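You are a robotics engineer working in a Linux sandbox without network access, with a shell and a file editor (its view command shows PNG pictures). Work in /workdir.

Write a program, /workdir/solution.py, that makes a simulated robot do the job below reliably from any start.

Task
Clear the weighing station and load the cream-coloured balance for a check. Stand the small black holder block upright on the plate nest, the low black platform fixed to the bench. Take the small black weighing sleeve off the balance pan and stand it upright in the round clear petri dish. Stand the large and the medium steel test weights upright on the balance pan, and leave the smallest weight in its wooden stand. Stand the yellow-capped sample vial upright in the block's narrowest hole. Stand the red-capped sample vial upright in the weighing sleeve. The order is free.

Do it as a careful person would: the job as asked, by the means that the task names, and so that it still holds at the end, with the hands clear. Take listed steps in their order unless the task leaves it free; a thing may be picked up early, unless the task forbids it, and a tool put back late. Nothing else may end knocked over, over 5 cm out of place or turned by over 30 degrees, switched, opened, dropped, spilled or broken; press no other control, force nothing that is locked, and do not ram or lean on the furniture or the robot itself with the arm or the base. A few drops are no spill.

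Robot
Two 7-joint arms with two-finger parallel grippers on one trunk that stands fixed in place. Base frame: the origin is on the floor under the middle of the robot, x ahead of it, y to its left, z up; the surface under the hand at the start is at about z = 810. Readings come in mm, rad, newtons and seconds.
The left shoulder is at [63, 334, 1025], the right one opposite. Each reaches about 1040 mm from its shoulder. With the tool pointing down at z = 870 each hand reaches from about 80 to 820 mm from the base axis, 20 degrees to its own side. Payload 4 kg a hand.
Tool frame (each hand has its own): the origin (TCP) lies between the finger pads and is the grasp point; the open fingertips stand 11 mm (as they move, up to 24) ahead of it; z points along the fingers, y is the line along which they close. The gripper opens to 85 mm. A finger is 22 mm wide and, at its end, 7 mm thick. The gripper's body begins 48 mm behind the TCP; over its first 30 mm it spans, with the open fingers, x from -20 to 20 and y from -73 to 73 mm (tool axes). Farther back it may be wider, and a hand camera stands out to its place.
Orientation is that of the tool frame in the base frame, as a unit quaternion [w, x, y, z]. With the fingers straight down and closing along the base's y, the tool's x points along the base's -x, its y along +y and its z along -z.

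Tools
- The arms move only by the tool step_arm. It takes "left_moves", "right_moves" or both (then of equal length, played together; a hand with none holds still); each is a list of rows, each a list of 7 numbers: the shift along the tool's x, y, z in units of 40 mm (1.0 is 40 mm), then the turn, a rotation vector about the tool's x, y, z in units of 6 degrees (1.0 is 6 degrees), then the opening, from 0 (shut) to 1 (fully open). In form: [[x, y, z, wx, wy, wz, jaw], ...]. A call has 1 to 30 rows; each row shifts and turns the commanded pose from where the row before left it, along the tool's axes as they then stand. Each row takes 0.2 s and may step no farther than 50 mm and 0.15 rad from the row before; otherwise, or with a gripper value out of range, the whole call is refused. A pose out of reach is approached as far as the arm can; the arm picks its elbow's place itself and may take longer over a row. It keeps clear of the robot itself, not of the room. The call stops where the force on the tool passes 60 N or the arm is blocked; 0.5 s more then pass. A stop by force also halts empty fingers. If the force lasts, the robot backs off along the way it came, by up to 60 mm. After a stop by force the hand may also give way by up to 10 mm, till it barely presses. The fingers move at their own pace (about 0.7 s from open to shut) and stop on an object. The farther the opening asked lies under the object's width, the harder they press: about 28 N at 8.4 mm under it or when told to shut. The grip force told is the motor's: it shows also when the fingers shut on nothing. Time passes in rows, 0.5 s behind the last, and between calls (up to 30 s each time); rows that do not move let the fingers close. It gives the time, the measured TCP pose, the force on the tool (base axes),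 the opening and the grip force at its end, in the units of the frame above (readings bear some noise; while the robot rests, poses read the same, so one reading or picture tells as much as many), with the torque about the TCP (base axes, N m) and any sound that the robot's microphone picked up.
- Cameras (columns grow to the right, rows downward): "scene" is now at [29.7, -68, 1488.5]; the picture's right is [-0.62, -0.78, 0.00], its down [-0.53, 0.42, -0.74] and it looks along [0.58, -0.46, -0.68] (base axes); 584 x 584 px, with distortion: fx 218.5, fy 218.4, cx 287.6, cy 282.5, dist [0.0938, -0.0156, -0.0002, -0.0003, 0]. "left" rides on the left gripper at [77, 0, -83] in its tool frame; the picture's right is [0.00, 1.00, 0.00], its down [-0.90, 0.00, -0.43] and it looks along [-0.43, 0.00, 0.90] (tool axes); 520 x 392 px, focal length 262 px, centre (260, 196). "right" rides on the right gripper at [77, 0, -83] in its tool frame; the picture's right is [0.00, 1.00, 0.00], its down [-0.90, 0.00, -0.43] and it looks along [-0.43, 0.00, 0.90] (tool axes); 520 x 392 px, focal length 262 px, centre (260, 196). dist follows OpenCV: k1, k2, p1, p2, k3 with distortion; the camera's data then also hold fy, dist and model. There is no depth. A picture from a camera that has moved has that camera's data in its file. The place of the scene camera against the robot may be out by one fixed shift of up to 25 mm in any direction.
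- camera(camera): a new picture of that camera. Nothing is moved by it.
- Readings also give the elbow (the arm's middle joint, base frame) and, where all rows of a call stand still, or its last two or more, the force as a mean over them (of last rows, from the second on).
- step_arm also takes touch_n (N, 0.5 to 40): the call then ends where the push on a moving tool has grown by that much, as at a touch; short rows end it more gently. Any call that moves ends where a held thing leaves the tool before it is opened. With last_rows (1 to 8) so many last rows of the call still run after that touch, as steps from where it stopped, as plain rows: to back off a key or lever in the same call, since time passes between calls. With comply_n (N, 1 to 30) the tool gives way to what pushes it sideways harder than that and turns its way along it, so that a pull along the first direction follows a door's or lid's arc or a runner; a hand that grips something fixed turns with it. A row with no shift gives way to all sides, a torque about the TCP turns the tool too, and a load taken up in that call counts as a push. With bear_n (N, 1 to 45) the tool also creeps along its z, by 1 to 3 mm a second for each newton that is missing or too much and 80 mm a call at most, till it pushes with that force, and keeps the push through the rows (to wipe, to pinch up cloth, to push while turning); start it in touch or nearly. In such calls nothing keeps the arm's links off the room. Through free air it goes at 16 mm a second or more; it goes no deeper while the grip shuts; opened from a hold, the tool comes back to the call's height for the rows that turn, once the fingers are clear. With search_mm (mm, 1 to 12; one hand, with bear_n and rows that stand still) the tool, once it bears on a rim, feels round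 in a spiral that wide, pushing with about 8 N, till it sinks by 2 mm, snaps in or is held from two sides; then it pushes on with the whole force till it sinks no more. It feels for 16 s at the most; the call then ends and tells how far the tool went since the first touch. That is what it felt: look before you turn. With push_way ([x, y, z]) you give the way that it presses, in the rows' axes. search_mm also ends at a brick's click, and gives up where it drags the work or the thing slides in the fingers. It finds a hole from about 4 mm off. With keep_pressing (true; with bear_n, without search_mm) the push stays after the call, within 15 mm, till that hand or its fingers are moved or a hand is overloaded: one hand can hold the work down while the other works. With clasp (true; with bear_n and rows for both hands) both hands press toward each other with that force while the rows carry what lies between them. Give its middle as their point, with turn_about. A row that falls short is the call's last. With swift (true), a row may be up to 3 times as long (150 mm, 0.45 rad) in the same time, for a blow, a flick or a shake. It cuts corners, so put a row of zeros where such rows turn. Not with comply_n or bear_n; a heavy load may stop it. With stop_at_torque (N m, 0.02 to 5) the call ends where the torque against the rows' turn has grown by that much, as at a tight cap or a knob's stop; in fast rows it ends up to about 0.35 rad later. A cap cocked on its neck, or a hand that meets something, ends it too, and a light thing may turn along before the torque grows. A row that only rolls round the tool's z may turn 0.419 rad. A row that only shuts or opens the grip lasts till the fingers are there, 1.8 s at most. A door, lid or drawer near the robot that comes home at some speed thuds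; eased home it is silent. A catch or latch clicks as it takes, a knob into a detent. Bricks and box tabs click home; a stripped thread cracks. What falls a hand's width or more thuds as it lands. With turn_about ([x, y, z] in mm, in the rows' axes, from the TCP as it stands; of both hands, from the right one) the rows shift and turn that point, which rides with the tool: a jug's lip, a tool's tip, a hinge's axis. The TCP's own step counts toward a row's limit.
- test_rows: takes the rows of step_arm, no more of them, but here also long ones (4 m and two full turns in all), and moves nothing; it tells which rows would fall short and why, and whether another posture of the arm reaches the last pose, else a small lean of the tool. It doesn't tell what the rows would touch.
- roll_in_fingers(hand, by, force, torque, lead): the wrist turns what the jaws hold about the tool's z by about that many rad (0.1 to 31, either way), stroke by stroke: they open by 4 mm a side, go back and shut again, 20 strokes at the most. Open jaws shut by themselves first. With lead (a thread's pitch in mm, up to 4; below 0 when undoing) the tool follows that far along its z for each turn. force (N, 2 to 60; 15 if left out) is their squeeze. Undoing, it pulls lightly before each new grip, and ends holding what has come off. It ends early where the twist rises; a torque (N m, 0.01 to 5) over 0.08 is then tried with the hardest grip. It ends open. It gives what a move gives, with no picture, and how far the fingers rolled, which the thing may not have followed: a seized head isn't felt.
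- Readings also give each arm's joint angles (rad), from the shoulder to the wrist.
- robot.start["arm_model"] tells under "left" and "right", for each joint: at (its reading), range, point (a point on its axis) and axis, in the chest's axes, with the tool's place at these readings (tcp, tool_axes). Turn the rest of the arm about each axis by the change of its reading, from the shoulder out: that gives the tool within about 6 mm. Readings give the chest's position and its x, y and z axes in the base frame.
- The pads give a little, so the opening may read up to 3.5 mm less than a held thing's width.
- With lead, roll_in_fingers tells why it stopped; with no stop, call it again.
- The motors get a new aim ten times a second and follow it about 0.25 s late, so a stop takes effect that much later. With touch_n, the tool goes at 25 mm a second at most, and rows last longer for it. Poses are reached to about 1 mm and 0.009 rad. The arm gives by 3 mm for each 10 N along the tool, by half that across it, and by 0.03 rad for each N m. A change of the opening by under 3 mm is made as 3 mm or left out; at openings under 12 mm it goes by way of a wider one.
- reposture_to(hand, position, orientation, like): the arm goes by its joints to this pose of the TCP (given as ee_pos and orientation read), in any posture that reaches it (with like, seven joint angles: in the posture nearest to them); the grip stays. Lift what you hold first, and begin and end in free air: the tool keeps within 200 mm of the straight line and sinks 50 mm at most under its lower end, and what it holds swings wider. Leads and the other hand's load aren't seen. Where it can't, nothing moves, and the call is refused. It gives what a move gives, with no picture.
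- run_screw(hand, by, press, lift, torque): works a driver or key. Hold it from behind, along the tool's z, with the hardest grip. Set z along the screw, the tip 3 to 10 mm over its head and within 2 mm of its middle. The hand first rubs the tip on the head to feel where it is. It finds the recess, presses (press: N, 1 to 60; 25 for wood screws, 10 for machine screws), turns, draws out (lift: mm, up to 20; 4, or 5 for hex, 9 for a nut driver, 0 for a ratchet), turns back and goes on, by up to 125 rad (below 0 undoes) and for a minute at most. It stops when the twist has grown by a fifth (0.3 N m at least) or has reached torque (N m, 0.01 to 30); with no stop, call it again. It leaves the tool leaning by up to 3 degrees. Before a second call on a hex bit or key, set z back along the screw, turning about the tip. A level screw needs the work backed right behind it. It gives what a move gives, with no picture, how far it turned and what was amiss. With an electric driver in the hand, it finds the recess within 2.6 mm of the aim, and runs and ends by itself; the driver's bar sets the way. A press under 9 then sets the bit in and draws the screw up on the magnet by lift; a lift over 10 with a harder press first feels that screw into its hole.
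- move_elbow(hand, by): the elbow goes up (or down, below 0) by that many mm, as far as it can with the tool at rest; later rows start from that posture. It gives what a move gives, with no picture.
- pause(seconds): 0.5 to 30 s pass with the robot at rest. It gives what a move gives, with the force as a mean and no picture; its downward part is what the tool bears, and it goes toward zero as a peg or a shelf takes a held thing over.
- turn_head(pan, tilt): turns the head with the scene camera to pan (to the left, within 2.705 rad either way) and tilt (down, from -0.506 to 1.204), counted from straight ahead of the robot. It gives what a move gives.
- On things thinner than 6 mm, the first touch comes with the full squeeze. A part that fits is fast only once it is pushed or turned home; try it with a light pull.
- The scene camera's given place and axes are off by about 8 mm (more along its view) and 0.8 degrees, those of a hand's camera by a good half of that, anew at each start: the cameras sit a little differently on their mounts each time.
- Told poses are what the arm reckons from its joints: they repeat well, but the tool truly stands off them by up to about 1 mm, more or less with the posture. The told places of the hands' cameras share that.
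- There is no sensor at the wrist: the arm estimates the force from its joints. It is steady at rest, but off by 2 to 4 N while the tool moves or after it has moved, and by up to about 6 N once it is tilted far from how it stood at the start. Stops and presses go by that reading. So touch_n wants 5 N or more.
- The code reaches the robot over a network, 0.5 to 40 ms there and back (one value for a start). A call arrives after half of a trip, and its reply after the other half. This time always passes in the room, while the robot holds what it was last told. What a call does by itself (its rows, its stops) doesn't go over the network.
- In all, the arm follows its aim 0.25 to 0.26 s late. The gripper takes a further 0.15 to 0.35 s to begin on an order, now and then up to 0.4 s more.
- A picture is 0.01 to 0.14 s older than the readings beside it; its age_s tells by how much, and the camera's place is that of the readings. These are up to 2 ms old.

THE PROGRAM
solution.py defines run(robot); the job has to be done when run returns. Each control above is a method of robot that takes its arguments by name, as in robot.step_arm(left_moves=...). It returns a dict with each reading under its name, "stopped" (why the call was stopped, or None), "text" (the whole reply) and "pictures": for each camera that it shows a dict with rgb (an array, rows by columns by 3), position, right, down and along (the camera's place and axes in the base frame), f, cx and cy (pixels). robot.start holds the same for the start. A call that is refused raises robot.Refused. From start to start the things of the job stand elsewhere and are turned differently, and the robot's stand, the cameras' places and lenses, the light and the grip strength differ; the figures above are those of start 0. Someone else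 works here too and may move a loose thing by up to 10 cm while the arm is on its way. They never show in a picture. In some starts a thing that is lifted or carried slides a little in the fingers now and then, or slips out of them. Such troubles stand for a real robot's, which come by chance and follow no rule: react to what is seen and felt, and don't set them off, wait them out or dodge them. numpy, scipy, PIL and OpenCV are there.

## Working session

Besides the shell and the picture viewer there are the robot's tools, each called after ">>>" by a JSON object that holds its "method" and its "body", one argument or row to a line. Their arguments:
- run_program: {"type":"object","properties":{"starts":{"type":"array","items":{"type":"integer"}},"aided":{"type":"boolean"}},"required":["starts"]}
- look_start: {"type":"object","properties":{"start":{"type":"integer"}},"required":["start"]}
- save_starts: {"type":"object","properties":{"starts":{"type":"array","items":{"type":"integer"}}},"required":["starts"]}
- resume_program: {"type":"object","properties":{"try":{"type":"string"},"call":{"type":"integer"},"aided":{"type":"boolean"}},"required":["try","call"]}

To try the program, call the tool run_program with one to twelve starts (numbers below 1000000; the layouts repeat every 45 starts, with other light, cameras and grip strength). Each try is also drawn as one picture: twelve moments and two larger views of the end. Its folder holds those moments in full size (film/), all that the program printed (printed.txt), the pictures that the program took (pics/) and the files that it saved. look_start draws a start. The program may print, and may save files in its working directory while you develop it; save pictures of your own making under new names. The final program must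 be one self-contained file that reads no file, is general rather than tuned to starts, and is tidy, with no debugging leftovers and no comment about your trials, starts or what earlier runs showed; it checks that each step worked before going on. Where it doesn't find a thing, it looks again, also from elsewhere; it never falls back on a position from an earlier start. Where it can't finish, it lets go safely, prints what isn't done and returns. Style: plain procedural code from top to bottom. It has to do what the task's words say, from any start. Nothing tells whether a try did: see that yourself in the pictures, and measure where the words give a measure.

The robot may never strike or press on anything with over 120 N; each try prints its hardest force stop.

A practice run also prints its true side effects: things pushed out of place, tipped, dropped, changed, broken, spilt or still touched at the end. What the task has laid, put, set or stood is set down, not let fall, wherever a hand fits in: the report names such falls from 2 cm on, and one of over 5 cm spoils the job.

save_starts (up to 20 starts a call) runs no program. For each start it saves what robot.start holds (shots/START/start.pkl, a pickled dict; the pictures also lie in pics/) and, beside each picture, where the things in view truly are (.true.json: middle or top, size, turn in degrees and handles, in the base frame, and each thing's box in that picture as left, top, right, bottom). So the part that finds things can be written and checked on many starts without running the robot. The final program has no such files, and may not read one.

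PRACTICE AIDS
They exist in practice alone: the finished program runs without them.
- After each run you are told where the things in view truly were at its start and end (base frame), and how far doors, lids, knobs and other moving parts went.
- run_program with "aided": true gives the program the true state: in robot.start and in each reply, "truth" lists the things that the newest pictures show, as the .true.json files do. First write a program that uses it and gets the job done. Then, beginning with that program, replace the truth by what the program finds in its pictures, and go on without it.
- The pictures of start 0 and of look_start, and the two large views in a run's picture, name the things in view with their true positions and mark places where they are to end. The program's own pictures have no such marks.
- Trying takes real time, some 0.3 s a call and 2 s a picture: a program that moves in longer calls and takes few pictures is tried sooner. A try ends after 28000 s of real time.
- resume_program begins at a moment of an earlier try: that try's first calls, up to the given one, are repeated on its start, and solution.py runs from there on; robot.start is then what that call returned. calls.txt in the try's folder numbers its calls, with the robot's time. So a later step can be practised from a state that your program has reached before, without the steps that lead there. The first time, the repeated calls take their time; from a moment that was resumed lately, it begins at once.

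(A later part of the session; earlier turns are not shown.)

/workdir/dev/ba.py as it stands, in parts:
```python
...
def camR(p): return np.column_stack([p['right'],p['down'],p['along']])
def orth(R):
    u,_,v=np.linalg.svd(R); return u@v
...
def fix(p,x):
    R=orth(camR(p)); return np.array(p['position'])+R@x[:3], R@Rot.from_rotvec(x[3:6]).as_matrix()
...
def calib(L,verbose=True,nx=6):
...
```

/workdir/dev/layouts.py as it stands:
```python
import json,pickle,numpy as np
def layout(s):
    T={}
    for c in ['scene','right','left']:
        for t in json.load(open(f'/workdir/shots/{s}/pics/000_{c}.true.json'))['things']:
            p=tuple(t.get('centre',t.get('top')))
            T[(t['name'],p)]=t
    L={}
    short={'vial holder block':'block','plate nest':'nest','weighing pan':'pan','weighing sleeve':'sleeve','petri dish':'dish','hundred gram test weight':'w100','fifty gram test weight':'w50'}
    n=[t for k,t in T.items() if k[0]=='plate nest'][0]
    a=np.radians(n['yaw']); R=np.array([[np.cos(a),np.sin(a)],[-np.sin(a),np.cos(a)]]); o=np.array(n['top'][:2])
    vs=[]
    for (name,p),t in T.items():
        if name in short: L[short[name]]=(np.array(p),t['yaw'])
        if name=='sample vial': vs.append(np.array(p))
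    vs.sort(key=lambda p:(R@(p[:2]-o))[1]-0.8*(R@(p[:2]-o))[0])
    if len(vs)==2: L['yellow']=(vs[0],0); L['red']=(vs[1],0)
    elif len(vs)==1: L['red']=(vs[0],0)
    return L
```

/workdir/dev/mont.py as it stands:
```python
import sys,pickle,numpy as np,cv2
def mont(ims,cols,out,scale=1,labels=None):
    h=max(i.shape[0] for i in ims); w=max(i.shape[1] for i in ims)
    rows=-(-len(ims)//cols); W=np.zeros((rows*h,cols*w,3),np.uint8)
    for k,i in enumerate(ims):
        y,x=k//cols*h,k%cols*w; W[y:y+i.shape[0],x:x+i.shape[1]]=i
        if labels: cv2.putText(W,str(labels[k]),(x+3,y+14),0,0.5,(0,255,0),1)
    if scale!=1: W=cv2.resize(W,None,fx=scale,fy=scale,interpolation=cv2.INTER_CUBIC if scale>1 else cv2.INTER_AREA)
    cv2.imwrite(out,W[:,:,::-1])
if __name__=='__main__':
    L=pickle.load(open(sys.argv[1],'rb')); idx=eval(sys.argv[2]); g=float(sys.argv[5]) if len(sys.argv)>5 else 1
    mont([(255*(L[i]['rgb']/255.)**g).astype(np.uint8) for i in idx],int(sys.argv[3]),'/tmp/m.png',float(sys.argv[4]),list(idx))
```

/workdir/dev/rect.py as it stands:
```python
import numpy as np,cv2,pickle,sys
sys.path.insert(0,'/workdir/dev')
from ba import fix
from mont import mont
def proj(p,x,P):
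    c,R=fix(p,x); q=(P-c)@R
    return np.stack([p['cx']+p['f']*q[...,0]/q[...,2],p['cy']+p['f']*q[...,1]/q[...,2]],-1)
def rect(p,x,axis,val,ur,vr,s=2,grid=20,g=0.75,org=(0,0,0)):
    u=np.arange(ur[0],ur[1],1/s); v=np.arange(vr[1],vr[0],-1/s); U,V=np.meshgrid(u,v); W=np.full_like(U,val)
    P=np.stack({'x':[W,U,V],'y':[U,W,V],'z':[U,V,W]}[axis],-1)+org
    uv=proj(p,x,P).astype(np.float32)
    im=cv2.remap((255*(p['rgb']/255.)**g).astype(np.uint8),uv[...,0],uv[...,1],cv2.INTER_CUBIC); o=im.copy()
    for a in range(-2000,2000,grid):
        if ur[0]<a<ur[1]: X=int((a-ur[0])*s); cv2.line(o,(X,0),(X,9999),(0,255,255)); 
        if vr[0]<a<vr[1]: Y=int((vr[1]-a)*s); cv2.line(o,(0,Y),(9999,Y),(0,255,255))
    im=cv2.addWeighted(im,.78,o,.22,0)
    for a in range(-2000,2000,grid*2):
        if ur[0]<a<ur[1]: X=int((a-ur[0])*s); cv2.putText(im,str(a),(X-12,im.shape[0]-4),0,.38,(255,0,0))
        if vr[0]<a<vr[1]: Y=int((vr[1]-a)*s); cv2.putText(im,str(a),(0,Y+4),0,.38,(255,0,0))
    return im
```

View /tmp/m.png

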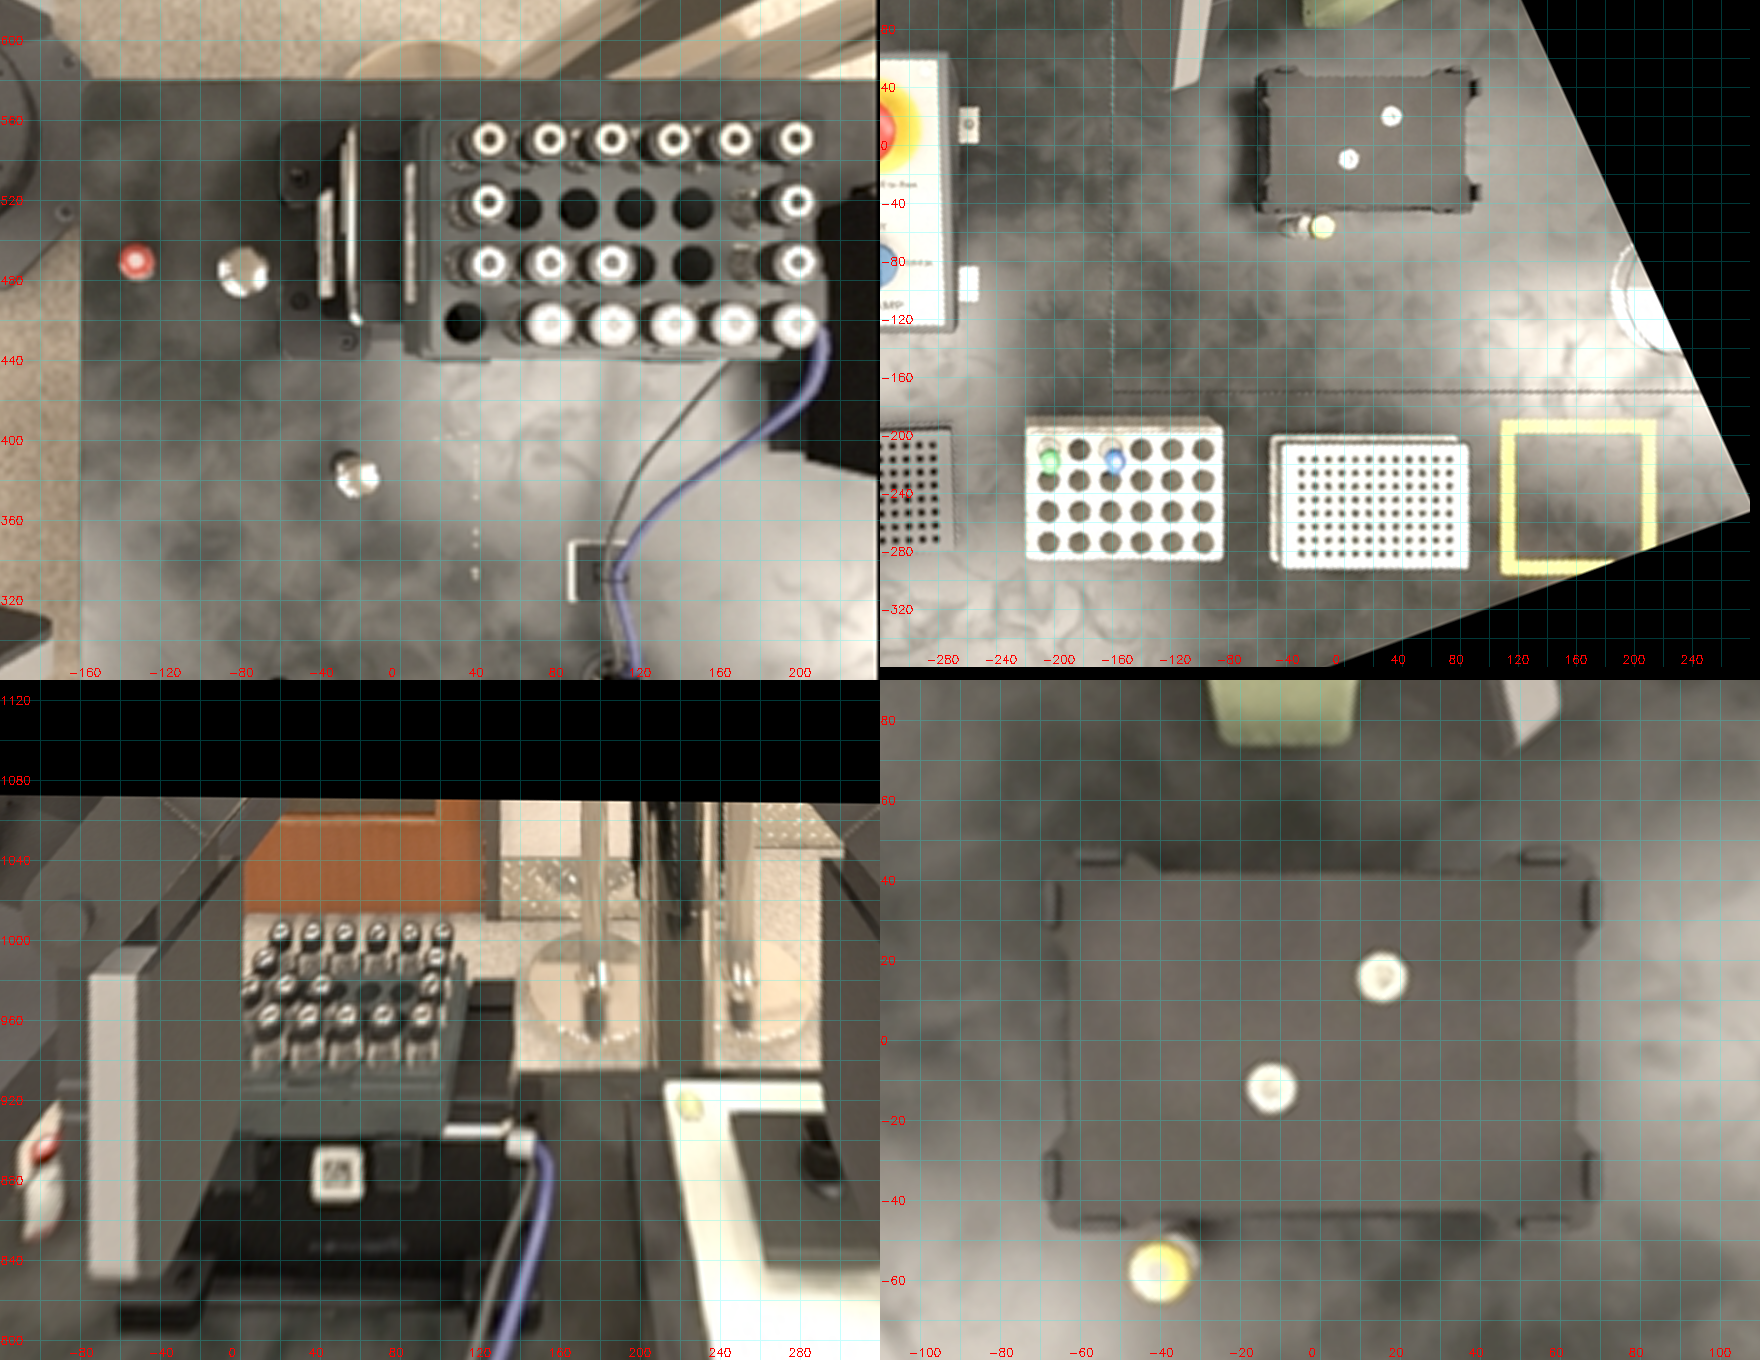

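```bash
cd /workdir; cat > /tmp/v.py <<'E'
import sys; sys.path.insert(0,'/workdir/dev')
from rect import *
A=pickle.load(open('runs/004_start0/log.pkl','rb'));B=pickle.load(open('runs/005_start0/log.pkl','rb'));L=pickle.load(open('runs/006_start0/log.pkl','rb')); x=np.array([-2.47,-4.34,-3.59,*np.radians([-.136,.305,.348])])
O=np.array((446.5,-716,0))
def tri(obs):
    M=np.zeros((3,3)); b=np.zeros(3)
    for p,u,v in obs:
        c,R=fix(p,x); d=R@[(u-260)/261.6,(v-196)/261.6,1]; d/=np.linalg.norm(d); Q=np.eye(3)-np.outer(d,d); M+=Q; b+=Q@c
    return np.round(np.linalg.solve(M,b)-O)
print('post1',tri([(A[13],588-520,1292-1176),(A[14],1118-1040,1405-1176),(A[4],400,617-392),(L[21],(1087-832)/.8,(1004-941)/.8),(L[22],(1477-1248)/.8,(1076-941)/.8)]))
print('post2',tri([(L[21],(1131-832)/.8,(952-941)/.8),(L[22],(1540-1248)/.8,(970-941)/.8),(A[5],740-520,758-392)]))
BOX=[(-58,152,437,563,810,828),(-45,138,447,553,810,908),(-28,103,449,538,810,951),
(198,226,392,534,810,858),(224,366,397,531,810,856),(362,530,392,535,810,1040),(385,530,388,538,1040,1105),(365,402,372,555,810,850),
(-29,9,74,170,810,940),(-18,-2,106,124,940,986),(-40,20,85,165,905,940),
(440,540,-45,50,810,1085),(160,230,655,725,700,1005),(400,470,655,725,700,1005),(-30,125,165,300,810,860),(-620,-268,-132,68,810,900),(-47,80,-288,-202,810,826),(-213,-85,-278,-190,810,862)]
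def draw(p,s=1.6):
    im=cv2.resize((255*(p['rgb']/255.)**.6).astype(np.uint8),None,fx=s,fy=s,interpolation=cv2.INTER_CUBIC); c,R=fix(p,x)
    for b in BOX:
        V=np.array([[b[i],b[2+j],b[4+k]] for i in(0,1) for j in (0,1) for k in (0,1)])+O
        if (((V-c)@R)[:,2]<20).any(): continue
        U=proj(p,x,V)*s
        for i in range(8):
            for k in (1,2,4):
                if not i&k: cv2.line(im,tuple(U[i].astype(int)),tuple(U[i|k].astype(int)),(0,255,0),1,cv2.LINE_AA)
    return im
mont([draw(p) for p in [A[4],L[13],L[11],L[19],L[7],L[21]]],2,'/tmp/m.png')
E
python3 /tmp/v.py
```

```text
post1 [270. 706. 967.]
post2 [619. 766. 968.]
```

View /tmp/m.png

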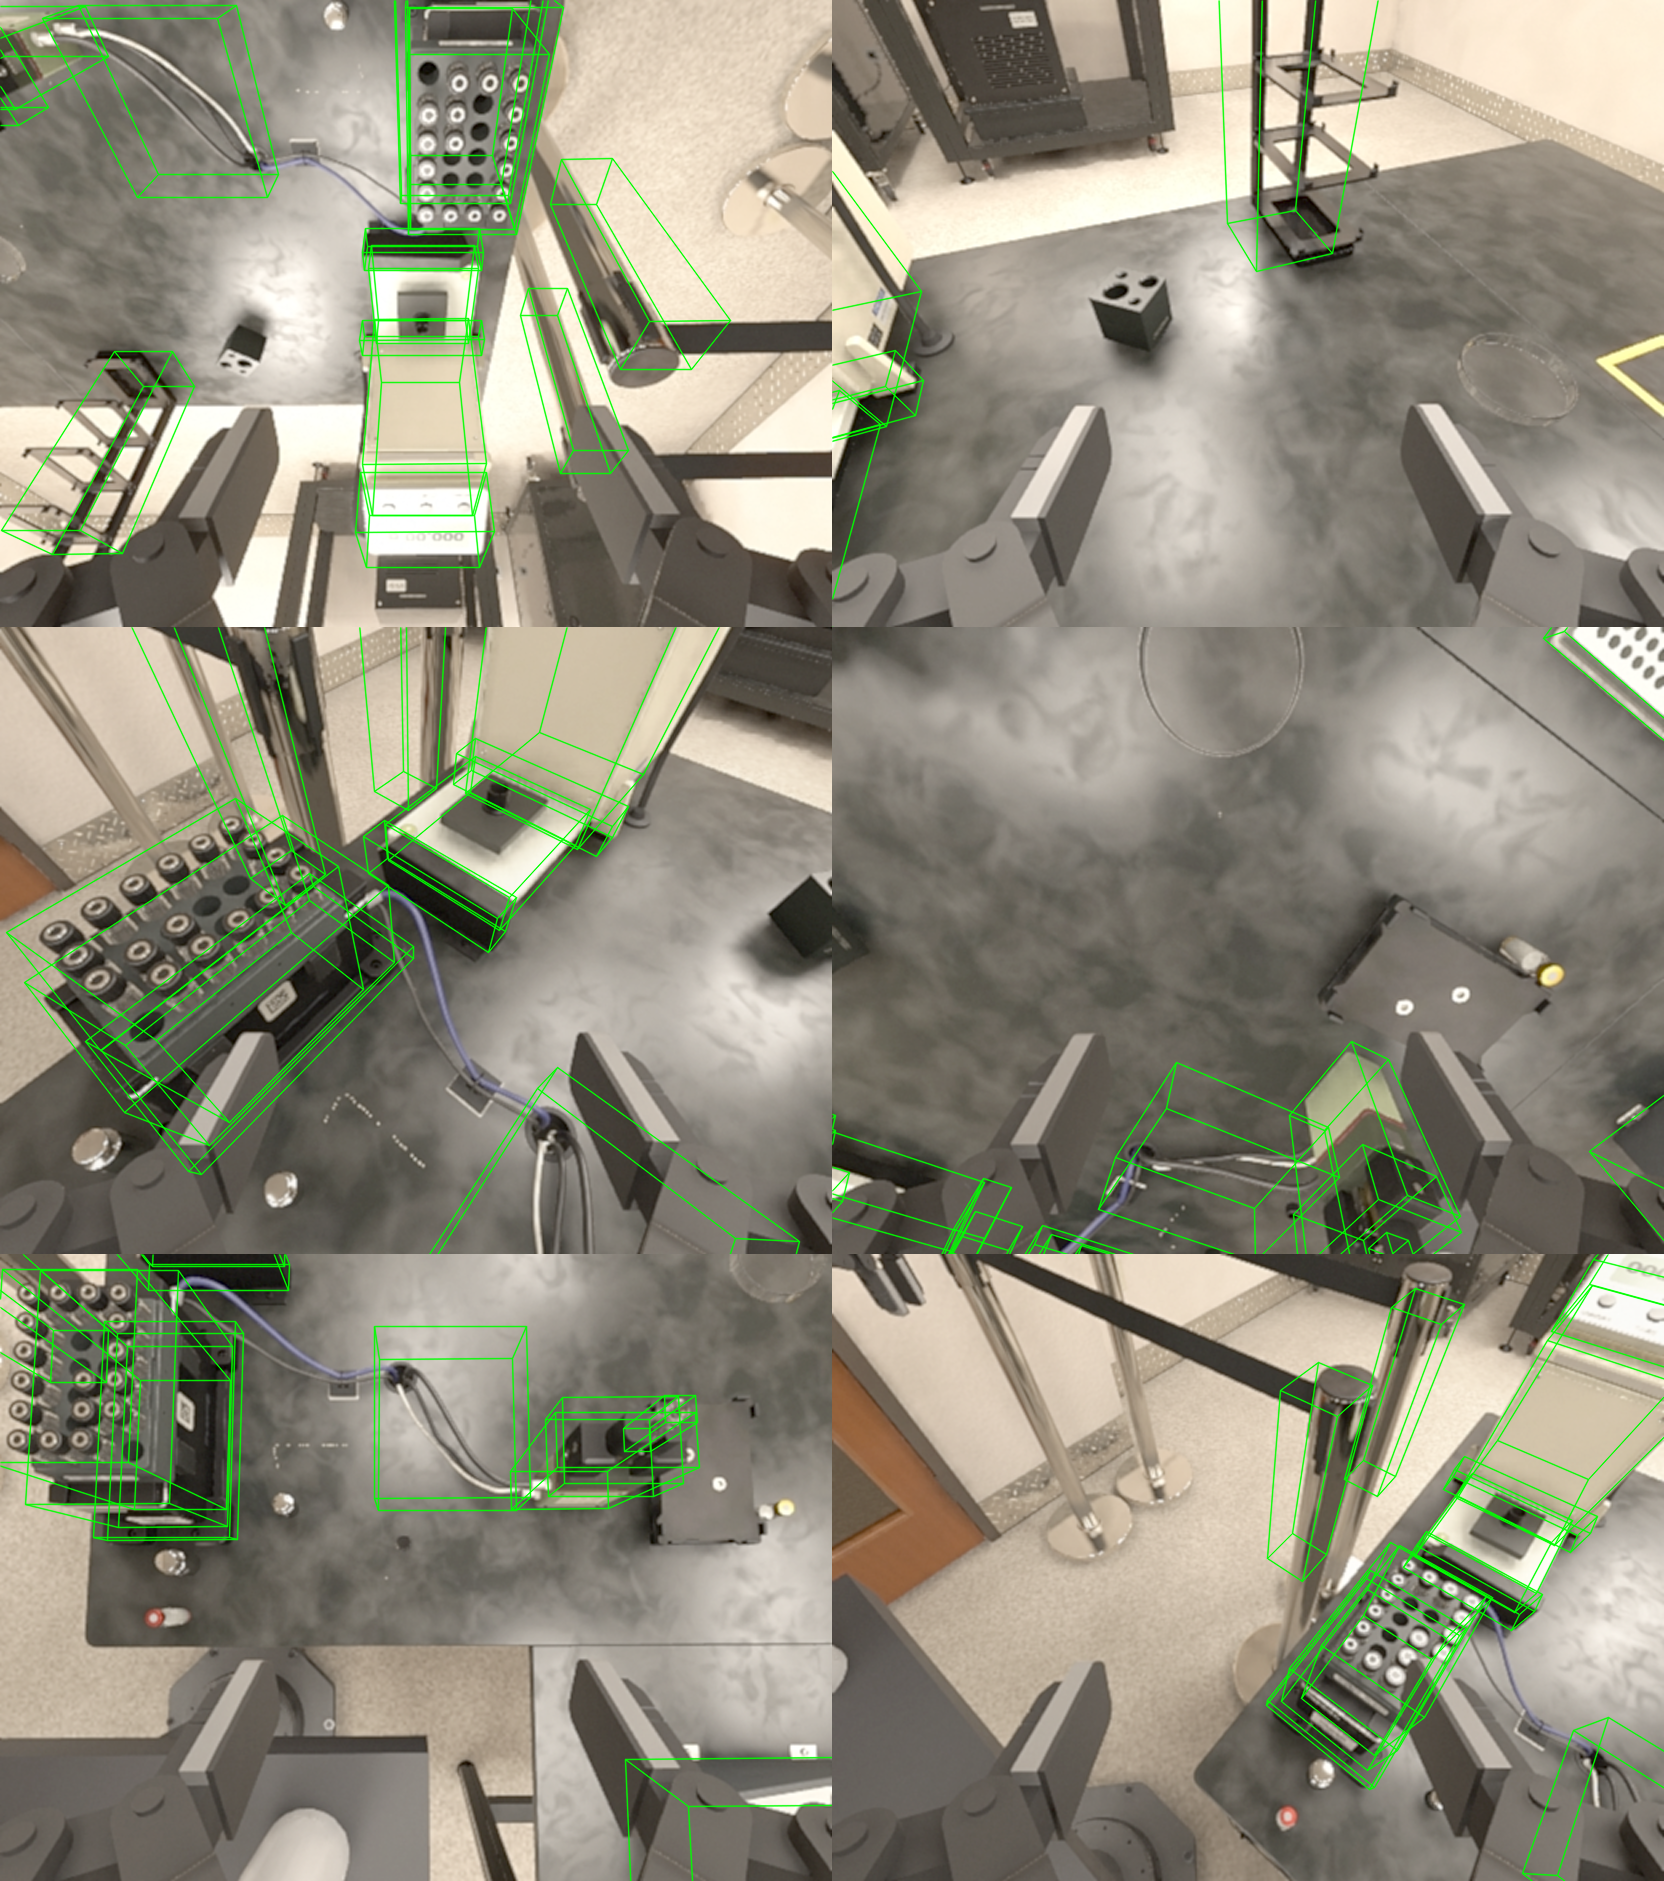

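```bash
cd /workdir
cat > /tmp/v.py <<'E'
import sys; sys.path.insert(0,'/workdir/dev')
from rect import *
from layouts import *
ims=[];lab=[]
for s in range(45):
    Ly=layout(s); n,yaw=Ly['nest']; a=np.radians(yaw); R=np.array([[np.cos(a),np.sin(a)],[-np.sin(a),np.cos(a)]])
    for k in ('red','w100','w50','block'):
        if k not in Ly: continue
        q=R@(Ly[k][0][:2]-n[:2]); d=np.hypot(max(-45-q[0],q[0]-138,0),max(447-q[1],q[1]-553,0))
        if d<(22 if k!='block' else 42):
            print(s,k,q.round(),round(d))
            st=pickle.load(open(f'shots/{s}/start.pkl','rb'))
            for c in ('left','right'):
                p=st['pictures'][c]; u,v=proj(p,np.zeros(6),Ly[k][0]).astype(int)
                if 20<u<500 and 20<v<300:
                    ims.append(cv2.resize(cv2.getRectSubPix((255*(p['rgb']/255.)**.55).astype(np.uint8),(120,120),(int(u),int(v))),None,fx=2.5,fy=2.5,interpolation=cv2.INTER_CUBIC)); lab.append(f'{s} {k} {q.round()}')
mont(ims,5,'/tmp/m.png',1,lab)
E
python3 /tmp/v.py
```

```text
2 red [ 31. 552.] 0
4 red [-52. 565.] 14
16 red [-56. 433.] 18
19 w50 [-14. 427.] 20
29 w50 [ -8. 441.] 6
42 red [141. 494.] 3
43 red [ 60. 572.] 19
44 block [ 56. 412.] 35
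```

View /tmp/m.png

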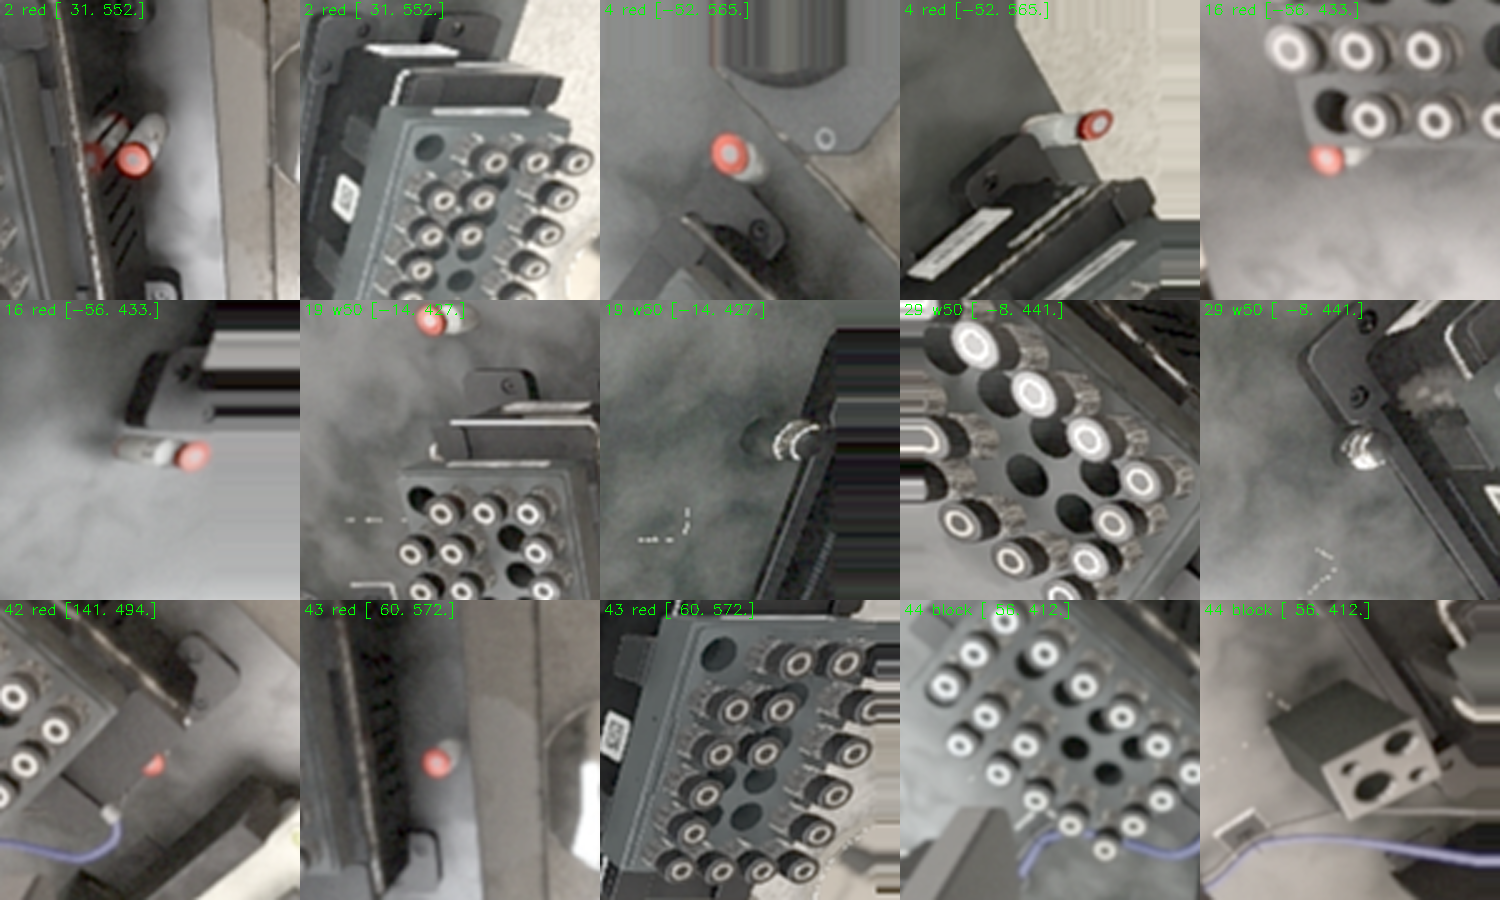

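```bash
cd /workdir; cat > /tmp/v.py <<'E'
import sys; sys.path.insert(0,'/workdir/dev')
from rect import *
from scipy.spatial.transform import Rotation as Rot
B=pickle.load(open('runs/005_start0/log.pkl','rb')); x=np.array([-2.47,-4.34,-3.59,*np.radians([-.136,.305,.348])])
def draw(p,box,s,gap,tip):
    u0,v0,w,h=box
    im=cv2.resize((255*(p['rgb'][v0:v0+h,u0:u0+w]/255.)**.6).astype(np.uint8),None,fx=s,fy=s,interpolation=cv2.INTER_CUBIC)
    R=Rot.from_quat(np.roll(p['read']['right_orientation'],-1)).as_matrix(); t=np.array(p['read']['right_ee_pos'])
    for sg in (-1,1):
        V=np.array([[a,sg*(gap/2+b),tip-c] for a in(-11,11) for b in (0,6.5) for c in (0,37.5)])@R.T+t
        for U in (proj(p,x,V)-[u0,v0]+.5)*s: cv2.circle(im,tuple(U.astype(int)),2,(0,255,0),-1)
    return im
mont([draw(B[19],(90,240,120,120),5,85.2,11),draw(B[19],(335,240,120,120),5,85.2,11),draw(B[12],(335,240,120,120),5,85.2,11),draw(B[21],(205,225,120,120),5,25.2,23.5),draw(B[22],(205,225,120,120),5,0,24),draw(B[20],(300,225,120,120),5,51.1,20.5)],3,'/tmp/m.png')
E
python3 /tmp/v.py
```

```text
(no output)
```

View /tmp/m.png

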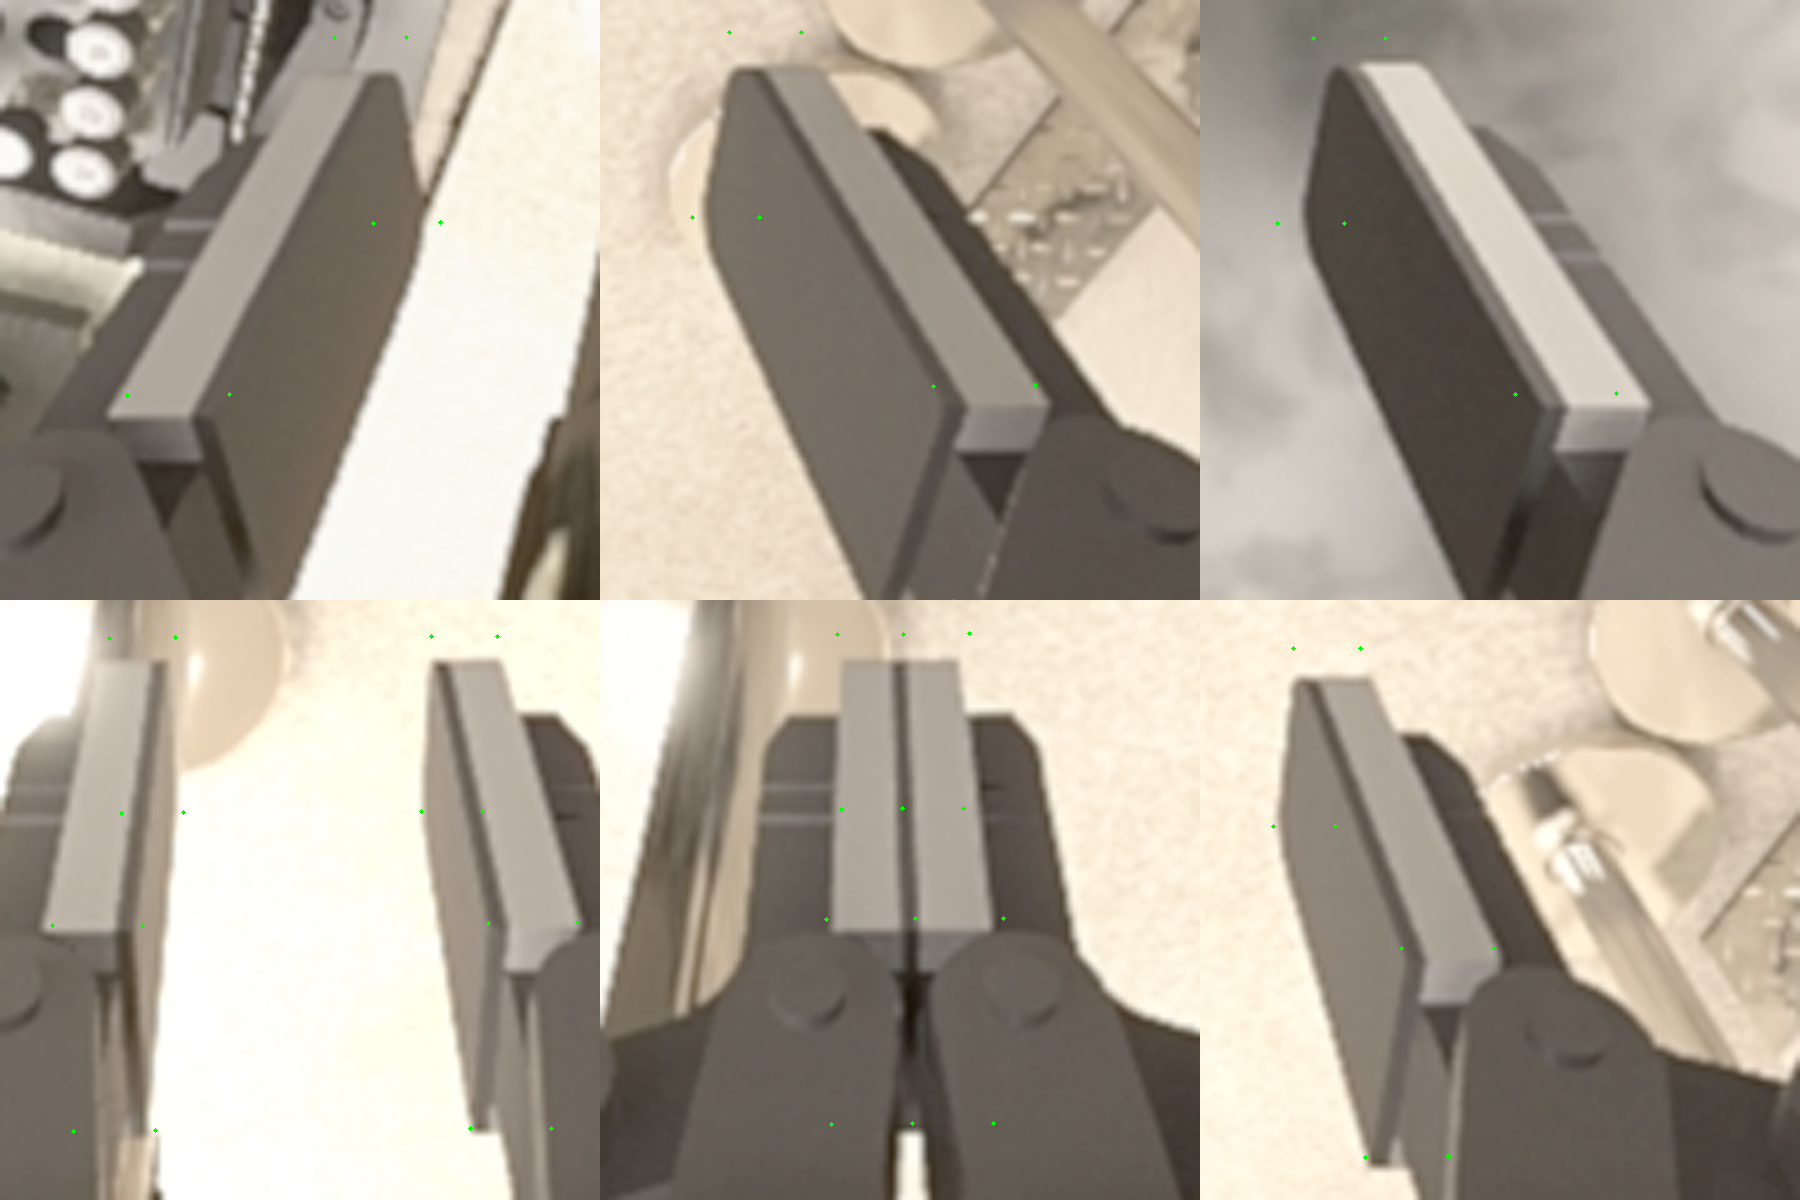

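```bash
cd /workdir; cat > /tmp/b.py <<'E'
import sys; sys.path.insert(0,'/workdir/dev')
from ba import *
np.set_printoptions(suppress=True,linewidth=200)
B=pickle.load(open('runs/005_start0/log.pkl','rb'));L=pickle.load(open('runs/006_start0/log.pkl','rb'))
S=[B[i] for i in (0,3,16,19)]+L[7:]
a=np.radians(25.5); M=np.array([[0,1,0],[-np.cos(a),0,-np.sin(a)],[-np.sin(a),0,np.cos(a)]]).T
T=[]
for p in S:
    R=Rot.from_quat(np.roll(p['read']['right_orientation'],-1)).as_matrix(); q=dict(p)
    C=R@M; q['right'],q['down'],q['along']=C.T; q['position']=p['read']['right_ee_pos']+R@[77,0,-83.5]; T.append(q)
    w=Rot.from_matrix(orth(camR(p))@C.T).as_rotvec()
    print(np.round(w*1000,1),np.round(p['position']-q['position'],2),'tool',np.round(R.T@w*1000,1),np.round(R.T@(p['position']-q['position']),2),p['read']['right_joint angles'])
calib(S); calib(T)
E
python3 /tmp/b.py
```

```text
[-3.8 -0.9  1.2] [ 0.09 -0.1   0.1 ] tool [ 0.8  3.8 -1.2] [ 0.1  -0.09 -0.1 ] [-0.166, 0.185, -0.201, 1.815, 0.04, 1.145, -1.618]
[-2.2 -1.2  1.7] [ 0.11 -0.65  0.23] tool [ 2.5 -0.3 -1.7] [ 0.12 -0.65 -0.23] [1.625, 0.501, 1.841, 2.005, -0.501, 1.318, -2.402]
[-2.4  0.2  1.1] [ 0.55 -0.53  0.38] tool [ 2.   0.2 -1.7] [-0.63 -0.53 -0.22] [0.635, 1.082, 1.63, 1.038, -1.286, 1.625, -2.684]
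[-2.5 -1.5  0.1] [ 0.15 -0.27  0.28] tool [ 2.9 -0.5 -0.1] [-0.05 -0.3  -0.28] [1.712, 0.761, 1.983, 1.477, -0.738, 1.916, -2.697]
[-3.2 -2.4  0.6] [ 0.19 -0.6   0.13] tool [-2.5  2.4 -2.1] [ 0.23  0.6  -0.02] [-0.499, -0.428, 0.246, 2.119, -0.279, 1.061, 0.834]
[-3.1 -0.8  1.1] [ 0.2  -0.6  -0.02] tool [-2.1  0.8 -2.5] [0.16 0.6  0.12] [-0.616, -0.679, -0.447, 2.138, -0.408, 1.124, 0.271]
[-2.9 -1.9  2.3] [ 0.04 -0.38  0.53] tool [-1.8  0.8 -3.7] [ 0.18  0.37 -0.51] [-0.82, -0.016, -1.117, 1.827, -0.051, 0.799, 0.075]
[-2.8 -2.   2.1] [ 0.19 -0.51  0.17] tool [-1.4  2.  -3.2] [ 0.25  0.51 -0.05] [-0.944, 0.026, -0.876, 1.977, -0.031, 0.621, 0.099]
[-4.  -1.2  1.4] [ 0.12 -0.13  0.37] tool [-0.8 -1.7 -4.1] [ 0.32  0.18 -0.18] [-1.569, 0.595, -1.063, 2.213, -1.028, 0.592, 2.238]
[-2.8 -1.1  0.9] [ 0.31 -0.59  0.32] tool [-0.6  1.  -2.9] [0.42 0.6  0.08] [-1.904, 0.307, -1.447, 2.527, -2.47, 0.403, 3.037]
[-1.9 -1.4  2.1] [ 0.36 -0.54  0.19] tool [ 1.5  1.9 -2. ] [0.35 0.39 0.43] [-0.328, 0.463, 0.131, 2.346, -3.002, 0.899, 3.032]
[-2.  -2.7  2.7] [ 0.02 -0.49  0.13] tool [ 1.3  3.2 -2.6] [0.22 0.46 0.05] [-0.836, 0.51, -0.667, 1.419, -2.555, -0.559, 2.775]
[-3.5 -1.5  1.2] [ 0.32 -0.43 -0.17] tool [-0.7  3.4 -2. ] [0.33 0.12 0.44] [-1.1, 0.77, -0.806, 0.901, -2.482, -1.042, 2.908]
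[-2.7 -1.1  1.2] [ 0.11 -0.4   0.16] tool [ 0.3  2.9 -1.2] [0.43 0.1  0.07] [-1.471, 0.496, -0.84, 1.326, -2.541, -0.995, 2.669]
[-2.7 -2.1  2.4] [ 0.08 -0.97  0.24] tool [ 2.1  3.3 -1.5] [0.93 0.26 0.27] [-2.489, 0.599, -1.918, 1.84, -2.201, -1.157, 2.32]
[-2.  -1.7  1.1] [ 0.2  -0.48  0.03] tool [ 0.6  2.6 -1. ] [0.45 0.16 0.22] [-1.705, 0.651, -1.447, 1.792, -2.032, -0.977, 2.178]
[-3.8 -2.2  1.5] [ 0.24 -0.58  0.12] tool [-0.   4.4 -1.5] [ 0.62  0.08 -0.12] [-0.766, 1.105, -1.1, 0.361, -2.162, -1.845, 2.529]
[-4.2 -1.3  0.1] [ 0.19 -0.51  0.03] tool [-2.2  3.7 -1.1] [0.44 0.27 0.18] [-2.066, 0.606, -1.888, 1.772, -2.316, -1.218, 2.52]
[-2.7  0.1  2.4] [ 0.35 -0.05  0.18] tool [ 1.1 -1.8 -2.9] [0.27 0.26 0.12] [-1.909, 0.923, -2.815, 2.396, -2.426, -0.668, 2.613]
[-2.5 -1.1  1.3] [ 0.18 -0.2   0.21] tool [-0.7 -0.8 -2.9] [ 0.16  0.27 -0.13] [-0.92, 0.503, -1.761, 1.677, -2.449, -0.716, 2.878]
n 8955 inl 5298 rms 0.285 x [-2.71 -4.47 -3.65] [-0.103  0.329  0.311] [] sd [0.05 0.04 0.12]
n 8955 inl 5298 rms 0.296 x [-2.33 -4.83 -3.19] [-0.14   0.335  0.328] [] sd [0.06 0.05 0.11]
```

```bash
cd /workdir; cat > dev/fing.py <<'E'
import sys; sys.path.insert(0,'/workdir/dev')
import pickle,numpy as np,cv2
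from scipy.spatial.transform import Rotation as Rot
from scipy.optimize import least_squares
np.set_printoptions(suppress=True,linewidth=200,precision=2)
a=np.radians(25.5); M=np.array([[0,1,0],[-np.cos(a),0,-np.sin(a)],[-np.sin(a),0,np.cos(a)]]).T
def proj(x,P):
    c=np.array([77,0,-83.5])+M@x[:3]; R=M@Rot.from_rotvec(np.radians(x[3:6])).as_matrix(); q=(P-c)@R
    return np.stack([260+261.6*q[...,0]/q[...,2],196+261.6*q[...,1]/q[...,2]],-1)
def model(g,tip,m):
    a,b,c0,c1,e,xs,t2=m; A=[];B=[];S=[];ID=[]
    for s in (-1,1):
        def seg(p,q,n,sign,i):
            t=np.linspace(0,1,n)[:,None]; p=np.array(p)*[1,s,1]; q=np.array(q)*[1,s,1]
            A.append(p+(q-p)*t); B.append(np.tile(q-p,(n,1))/np.linalg.norm(q-p)); S.extend([sign*s]*n); ID.extend([i]*n)
        h=g/2
        seg((xs,h+a,tip-6),(xs,h+a,tip-35),16,1,0)
        seg((xs,h+b,tip-8),(xs,h+b,tip-35),16,-1,1)
        seg((xs,h+2.3,tip-c0),(xs,h+5.5,tip-c0),5,0,2)
        seg((xs,h+2.3,tip-c1),(xs,h+5.5,tip-c1),5,1,3)
        seg((-xs,h+e,tip-6),(-xs,h+e,tip-33),12,-1,4)
        seg((6,h+e,tip-t2),(-6,h+e,tip-t2),6,-1,5)
    return np.vstack(A),np.vstack(B),np.array(S),np.array(ID)
def find(img,x,P,T,S,reach):
    uv=proj(x,P); t=proj(x,P+T)-uv; t/=np.linalg.norm(t,axis=1)[:,None]; n=np.column_stack([t[:,1],-t[:,0]])
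    o=np.arange(-reach-.5,reach+.51,.25); U=(uv[:,None]+n[:,None]*o[None,:,None]).astype(np.float32)
    pr=cv2.remap(img,U[...,0],U[...,1],cv2.INTER_CUBIC); d=pr[:,4:]-pr[:,:-4]; o=o[2:-2]
    d=np.where(S[:,None]==0,abs(d),d*S[:,None]); k=d[:,1:-1].argmax(1)+1; i=np.arange(len(k))
    l,c,r=d[i,k-1],d[i,k],d[i,k+1]; off=o[k]+.25*np.clip(.5*(l-r)/np.minimum(l-2*c+r,-1e-9),-1,1)
    return uv+n*off[:,None],n,(c>=l)&(c>=r)&(c>1.5),off,c
def gray(ps): return cv2.GaussianBlur(np.mean([p['rgb'].mean(2) for p in ps],0).astype(np.float32),(0,0),.7)
if __name__=='__main__':
    B=pickle.load(open('runs/005_start0/log.pkl','rb'));L=pickle.load(open('runs/006_start0/log.pkl','rb'))
    x=np.array([-2.33,-4.83,-3.19,-0.14,0.335,0.328]); m=np.array([1.2,6.5,3.5,38.5,0,11,0])
    for name,ps,g,tip in [('open',L[7:],85.2,11),('open',B[19:20],85.2,11),('open',B[11:16],85.2,11),('51',[B[20]],51.1,20.5),('43',B[1:3],43.2,22),('34',B[3:6],34.1,23),('25',[B[21]],25.2,23.5),('14',B[6:10],14.4,24)]:
        P,T,S,ID=model(g,tip,m); f,n,ok,off,c=find(gray(ps),x,P,T,S,3.5); h=len(P)//2
        print(name,[np.round([np.median(off[(ID==i)&ok&((np.arange(2*h)>=h)==s)]) for i in range(6)],2) for s in (0,1)],[int(np.median(c[ID==i])) for i in range(6)])
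E
python3 dev/fing.py 2>&1 | grep -v -i warn
```

```text
  return _methods._mean(a, axis=axis, dtype=dtype,
  ret = ret.dtype.type(ret / rcount)
open [array([-0.24, -0.22, -0.64, -1.84,  0.19,  0.01]), array([2.47, 2.42, 0.44, 1.42, 2.05, 2.3 ])] [42, 45, 29, 37, 16, 23]
open [array([-0.31, -0.18,  0.95, -1.82, -0.03, -0.05]), array([2.44, 2.46, 0.34, 1.52, 2.03, 2.24])] [32, 32, 15, 19, 68, 53]
open [array([-0.33, -0.28, -0.36, -1.83,  0.27,  0.01]), array([ 2.46,  2.49, -0.  ,  1.37,  2.12,  2.41])] [56, 57, 35, 35, 21, 32]
51 [array([-0.15, -0.03, -0.39, -2.37,  2.93,  0.07]), array([ 2.37,  2.46,  0.3 , -1.27,  1.9 ,  1.67])] [34, 38, 46, 23, 37, 60]
43 [array([ 0.21,  0.14, -0.16, -2.  , -1.65,   nan]), array([1.99, 2.07, 0.07, 1.82, 0.76, 1.05])] [45, 48, 34, 18, 1, 1]
34 [array([ 0.19,  0.18, -2.73, -1.91,  1.2 , -1.56]), array([ 2.1 ,  2.2 ,  0.56, -2.01,  2.28,   nan])] [39, 41, 28, 29, 4, 4]
25 [array([ 0.12,  0.45, -0.31, -2.43,  0.4 ,  0.66]), array([ 2.15,  2.27,  0.16, -1.  ,  1.72,  1.43])] [36, 36, 34, 28, 63, 51]
14 [array([ 1.68,  1.78,  0.41, -2.26,  1.05,  1.78]), array([0.7 , 0.73, 0.61, 0.16, 1.28, 0.97])] [40, 44, 20, 24, 6, 22]
```

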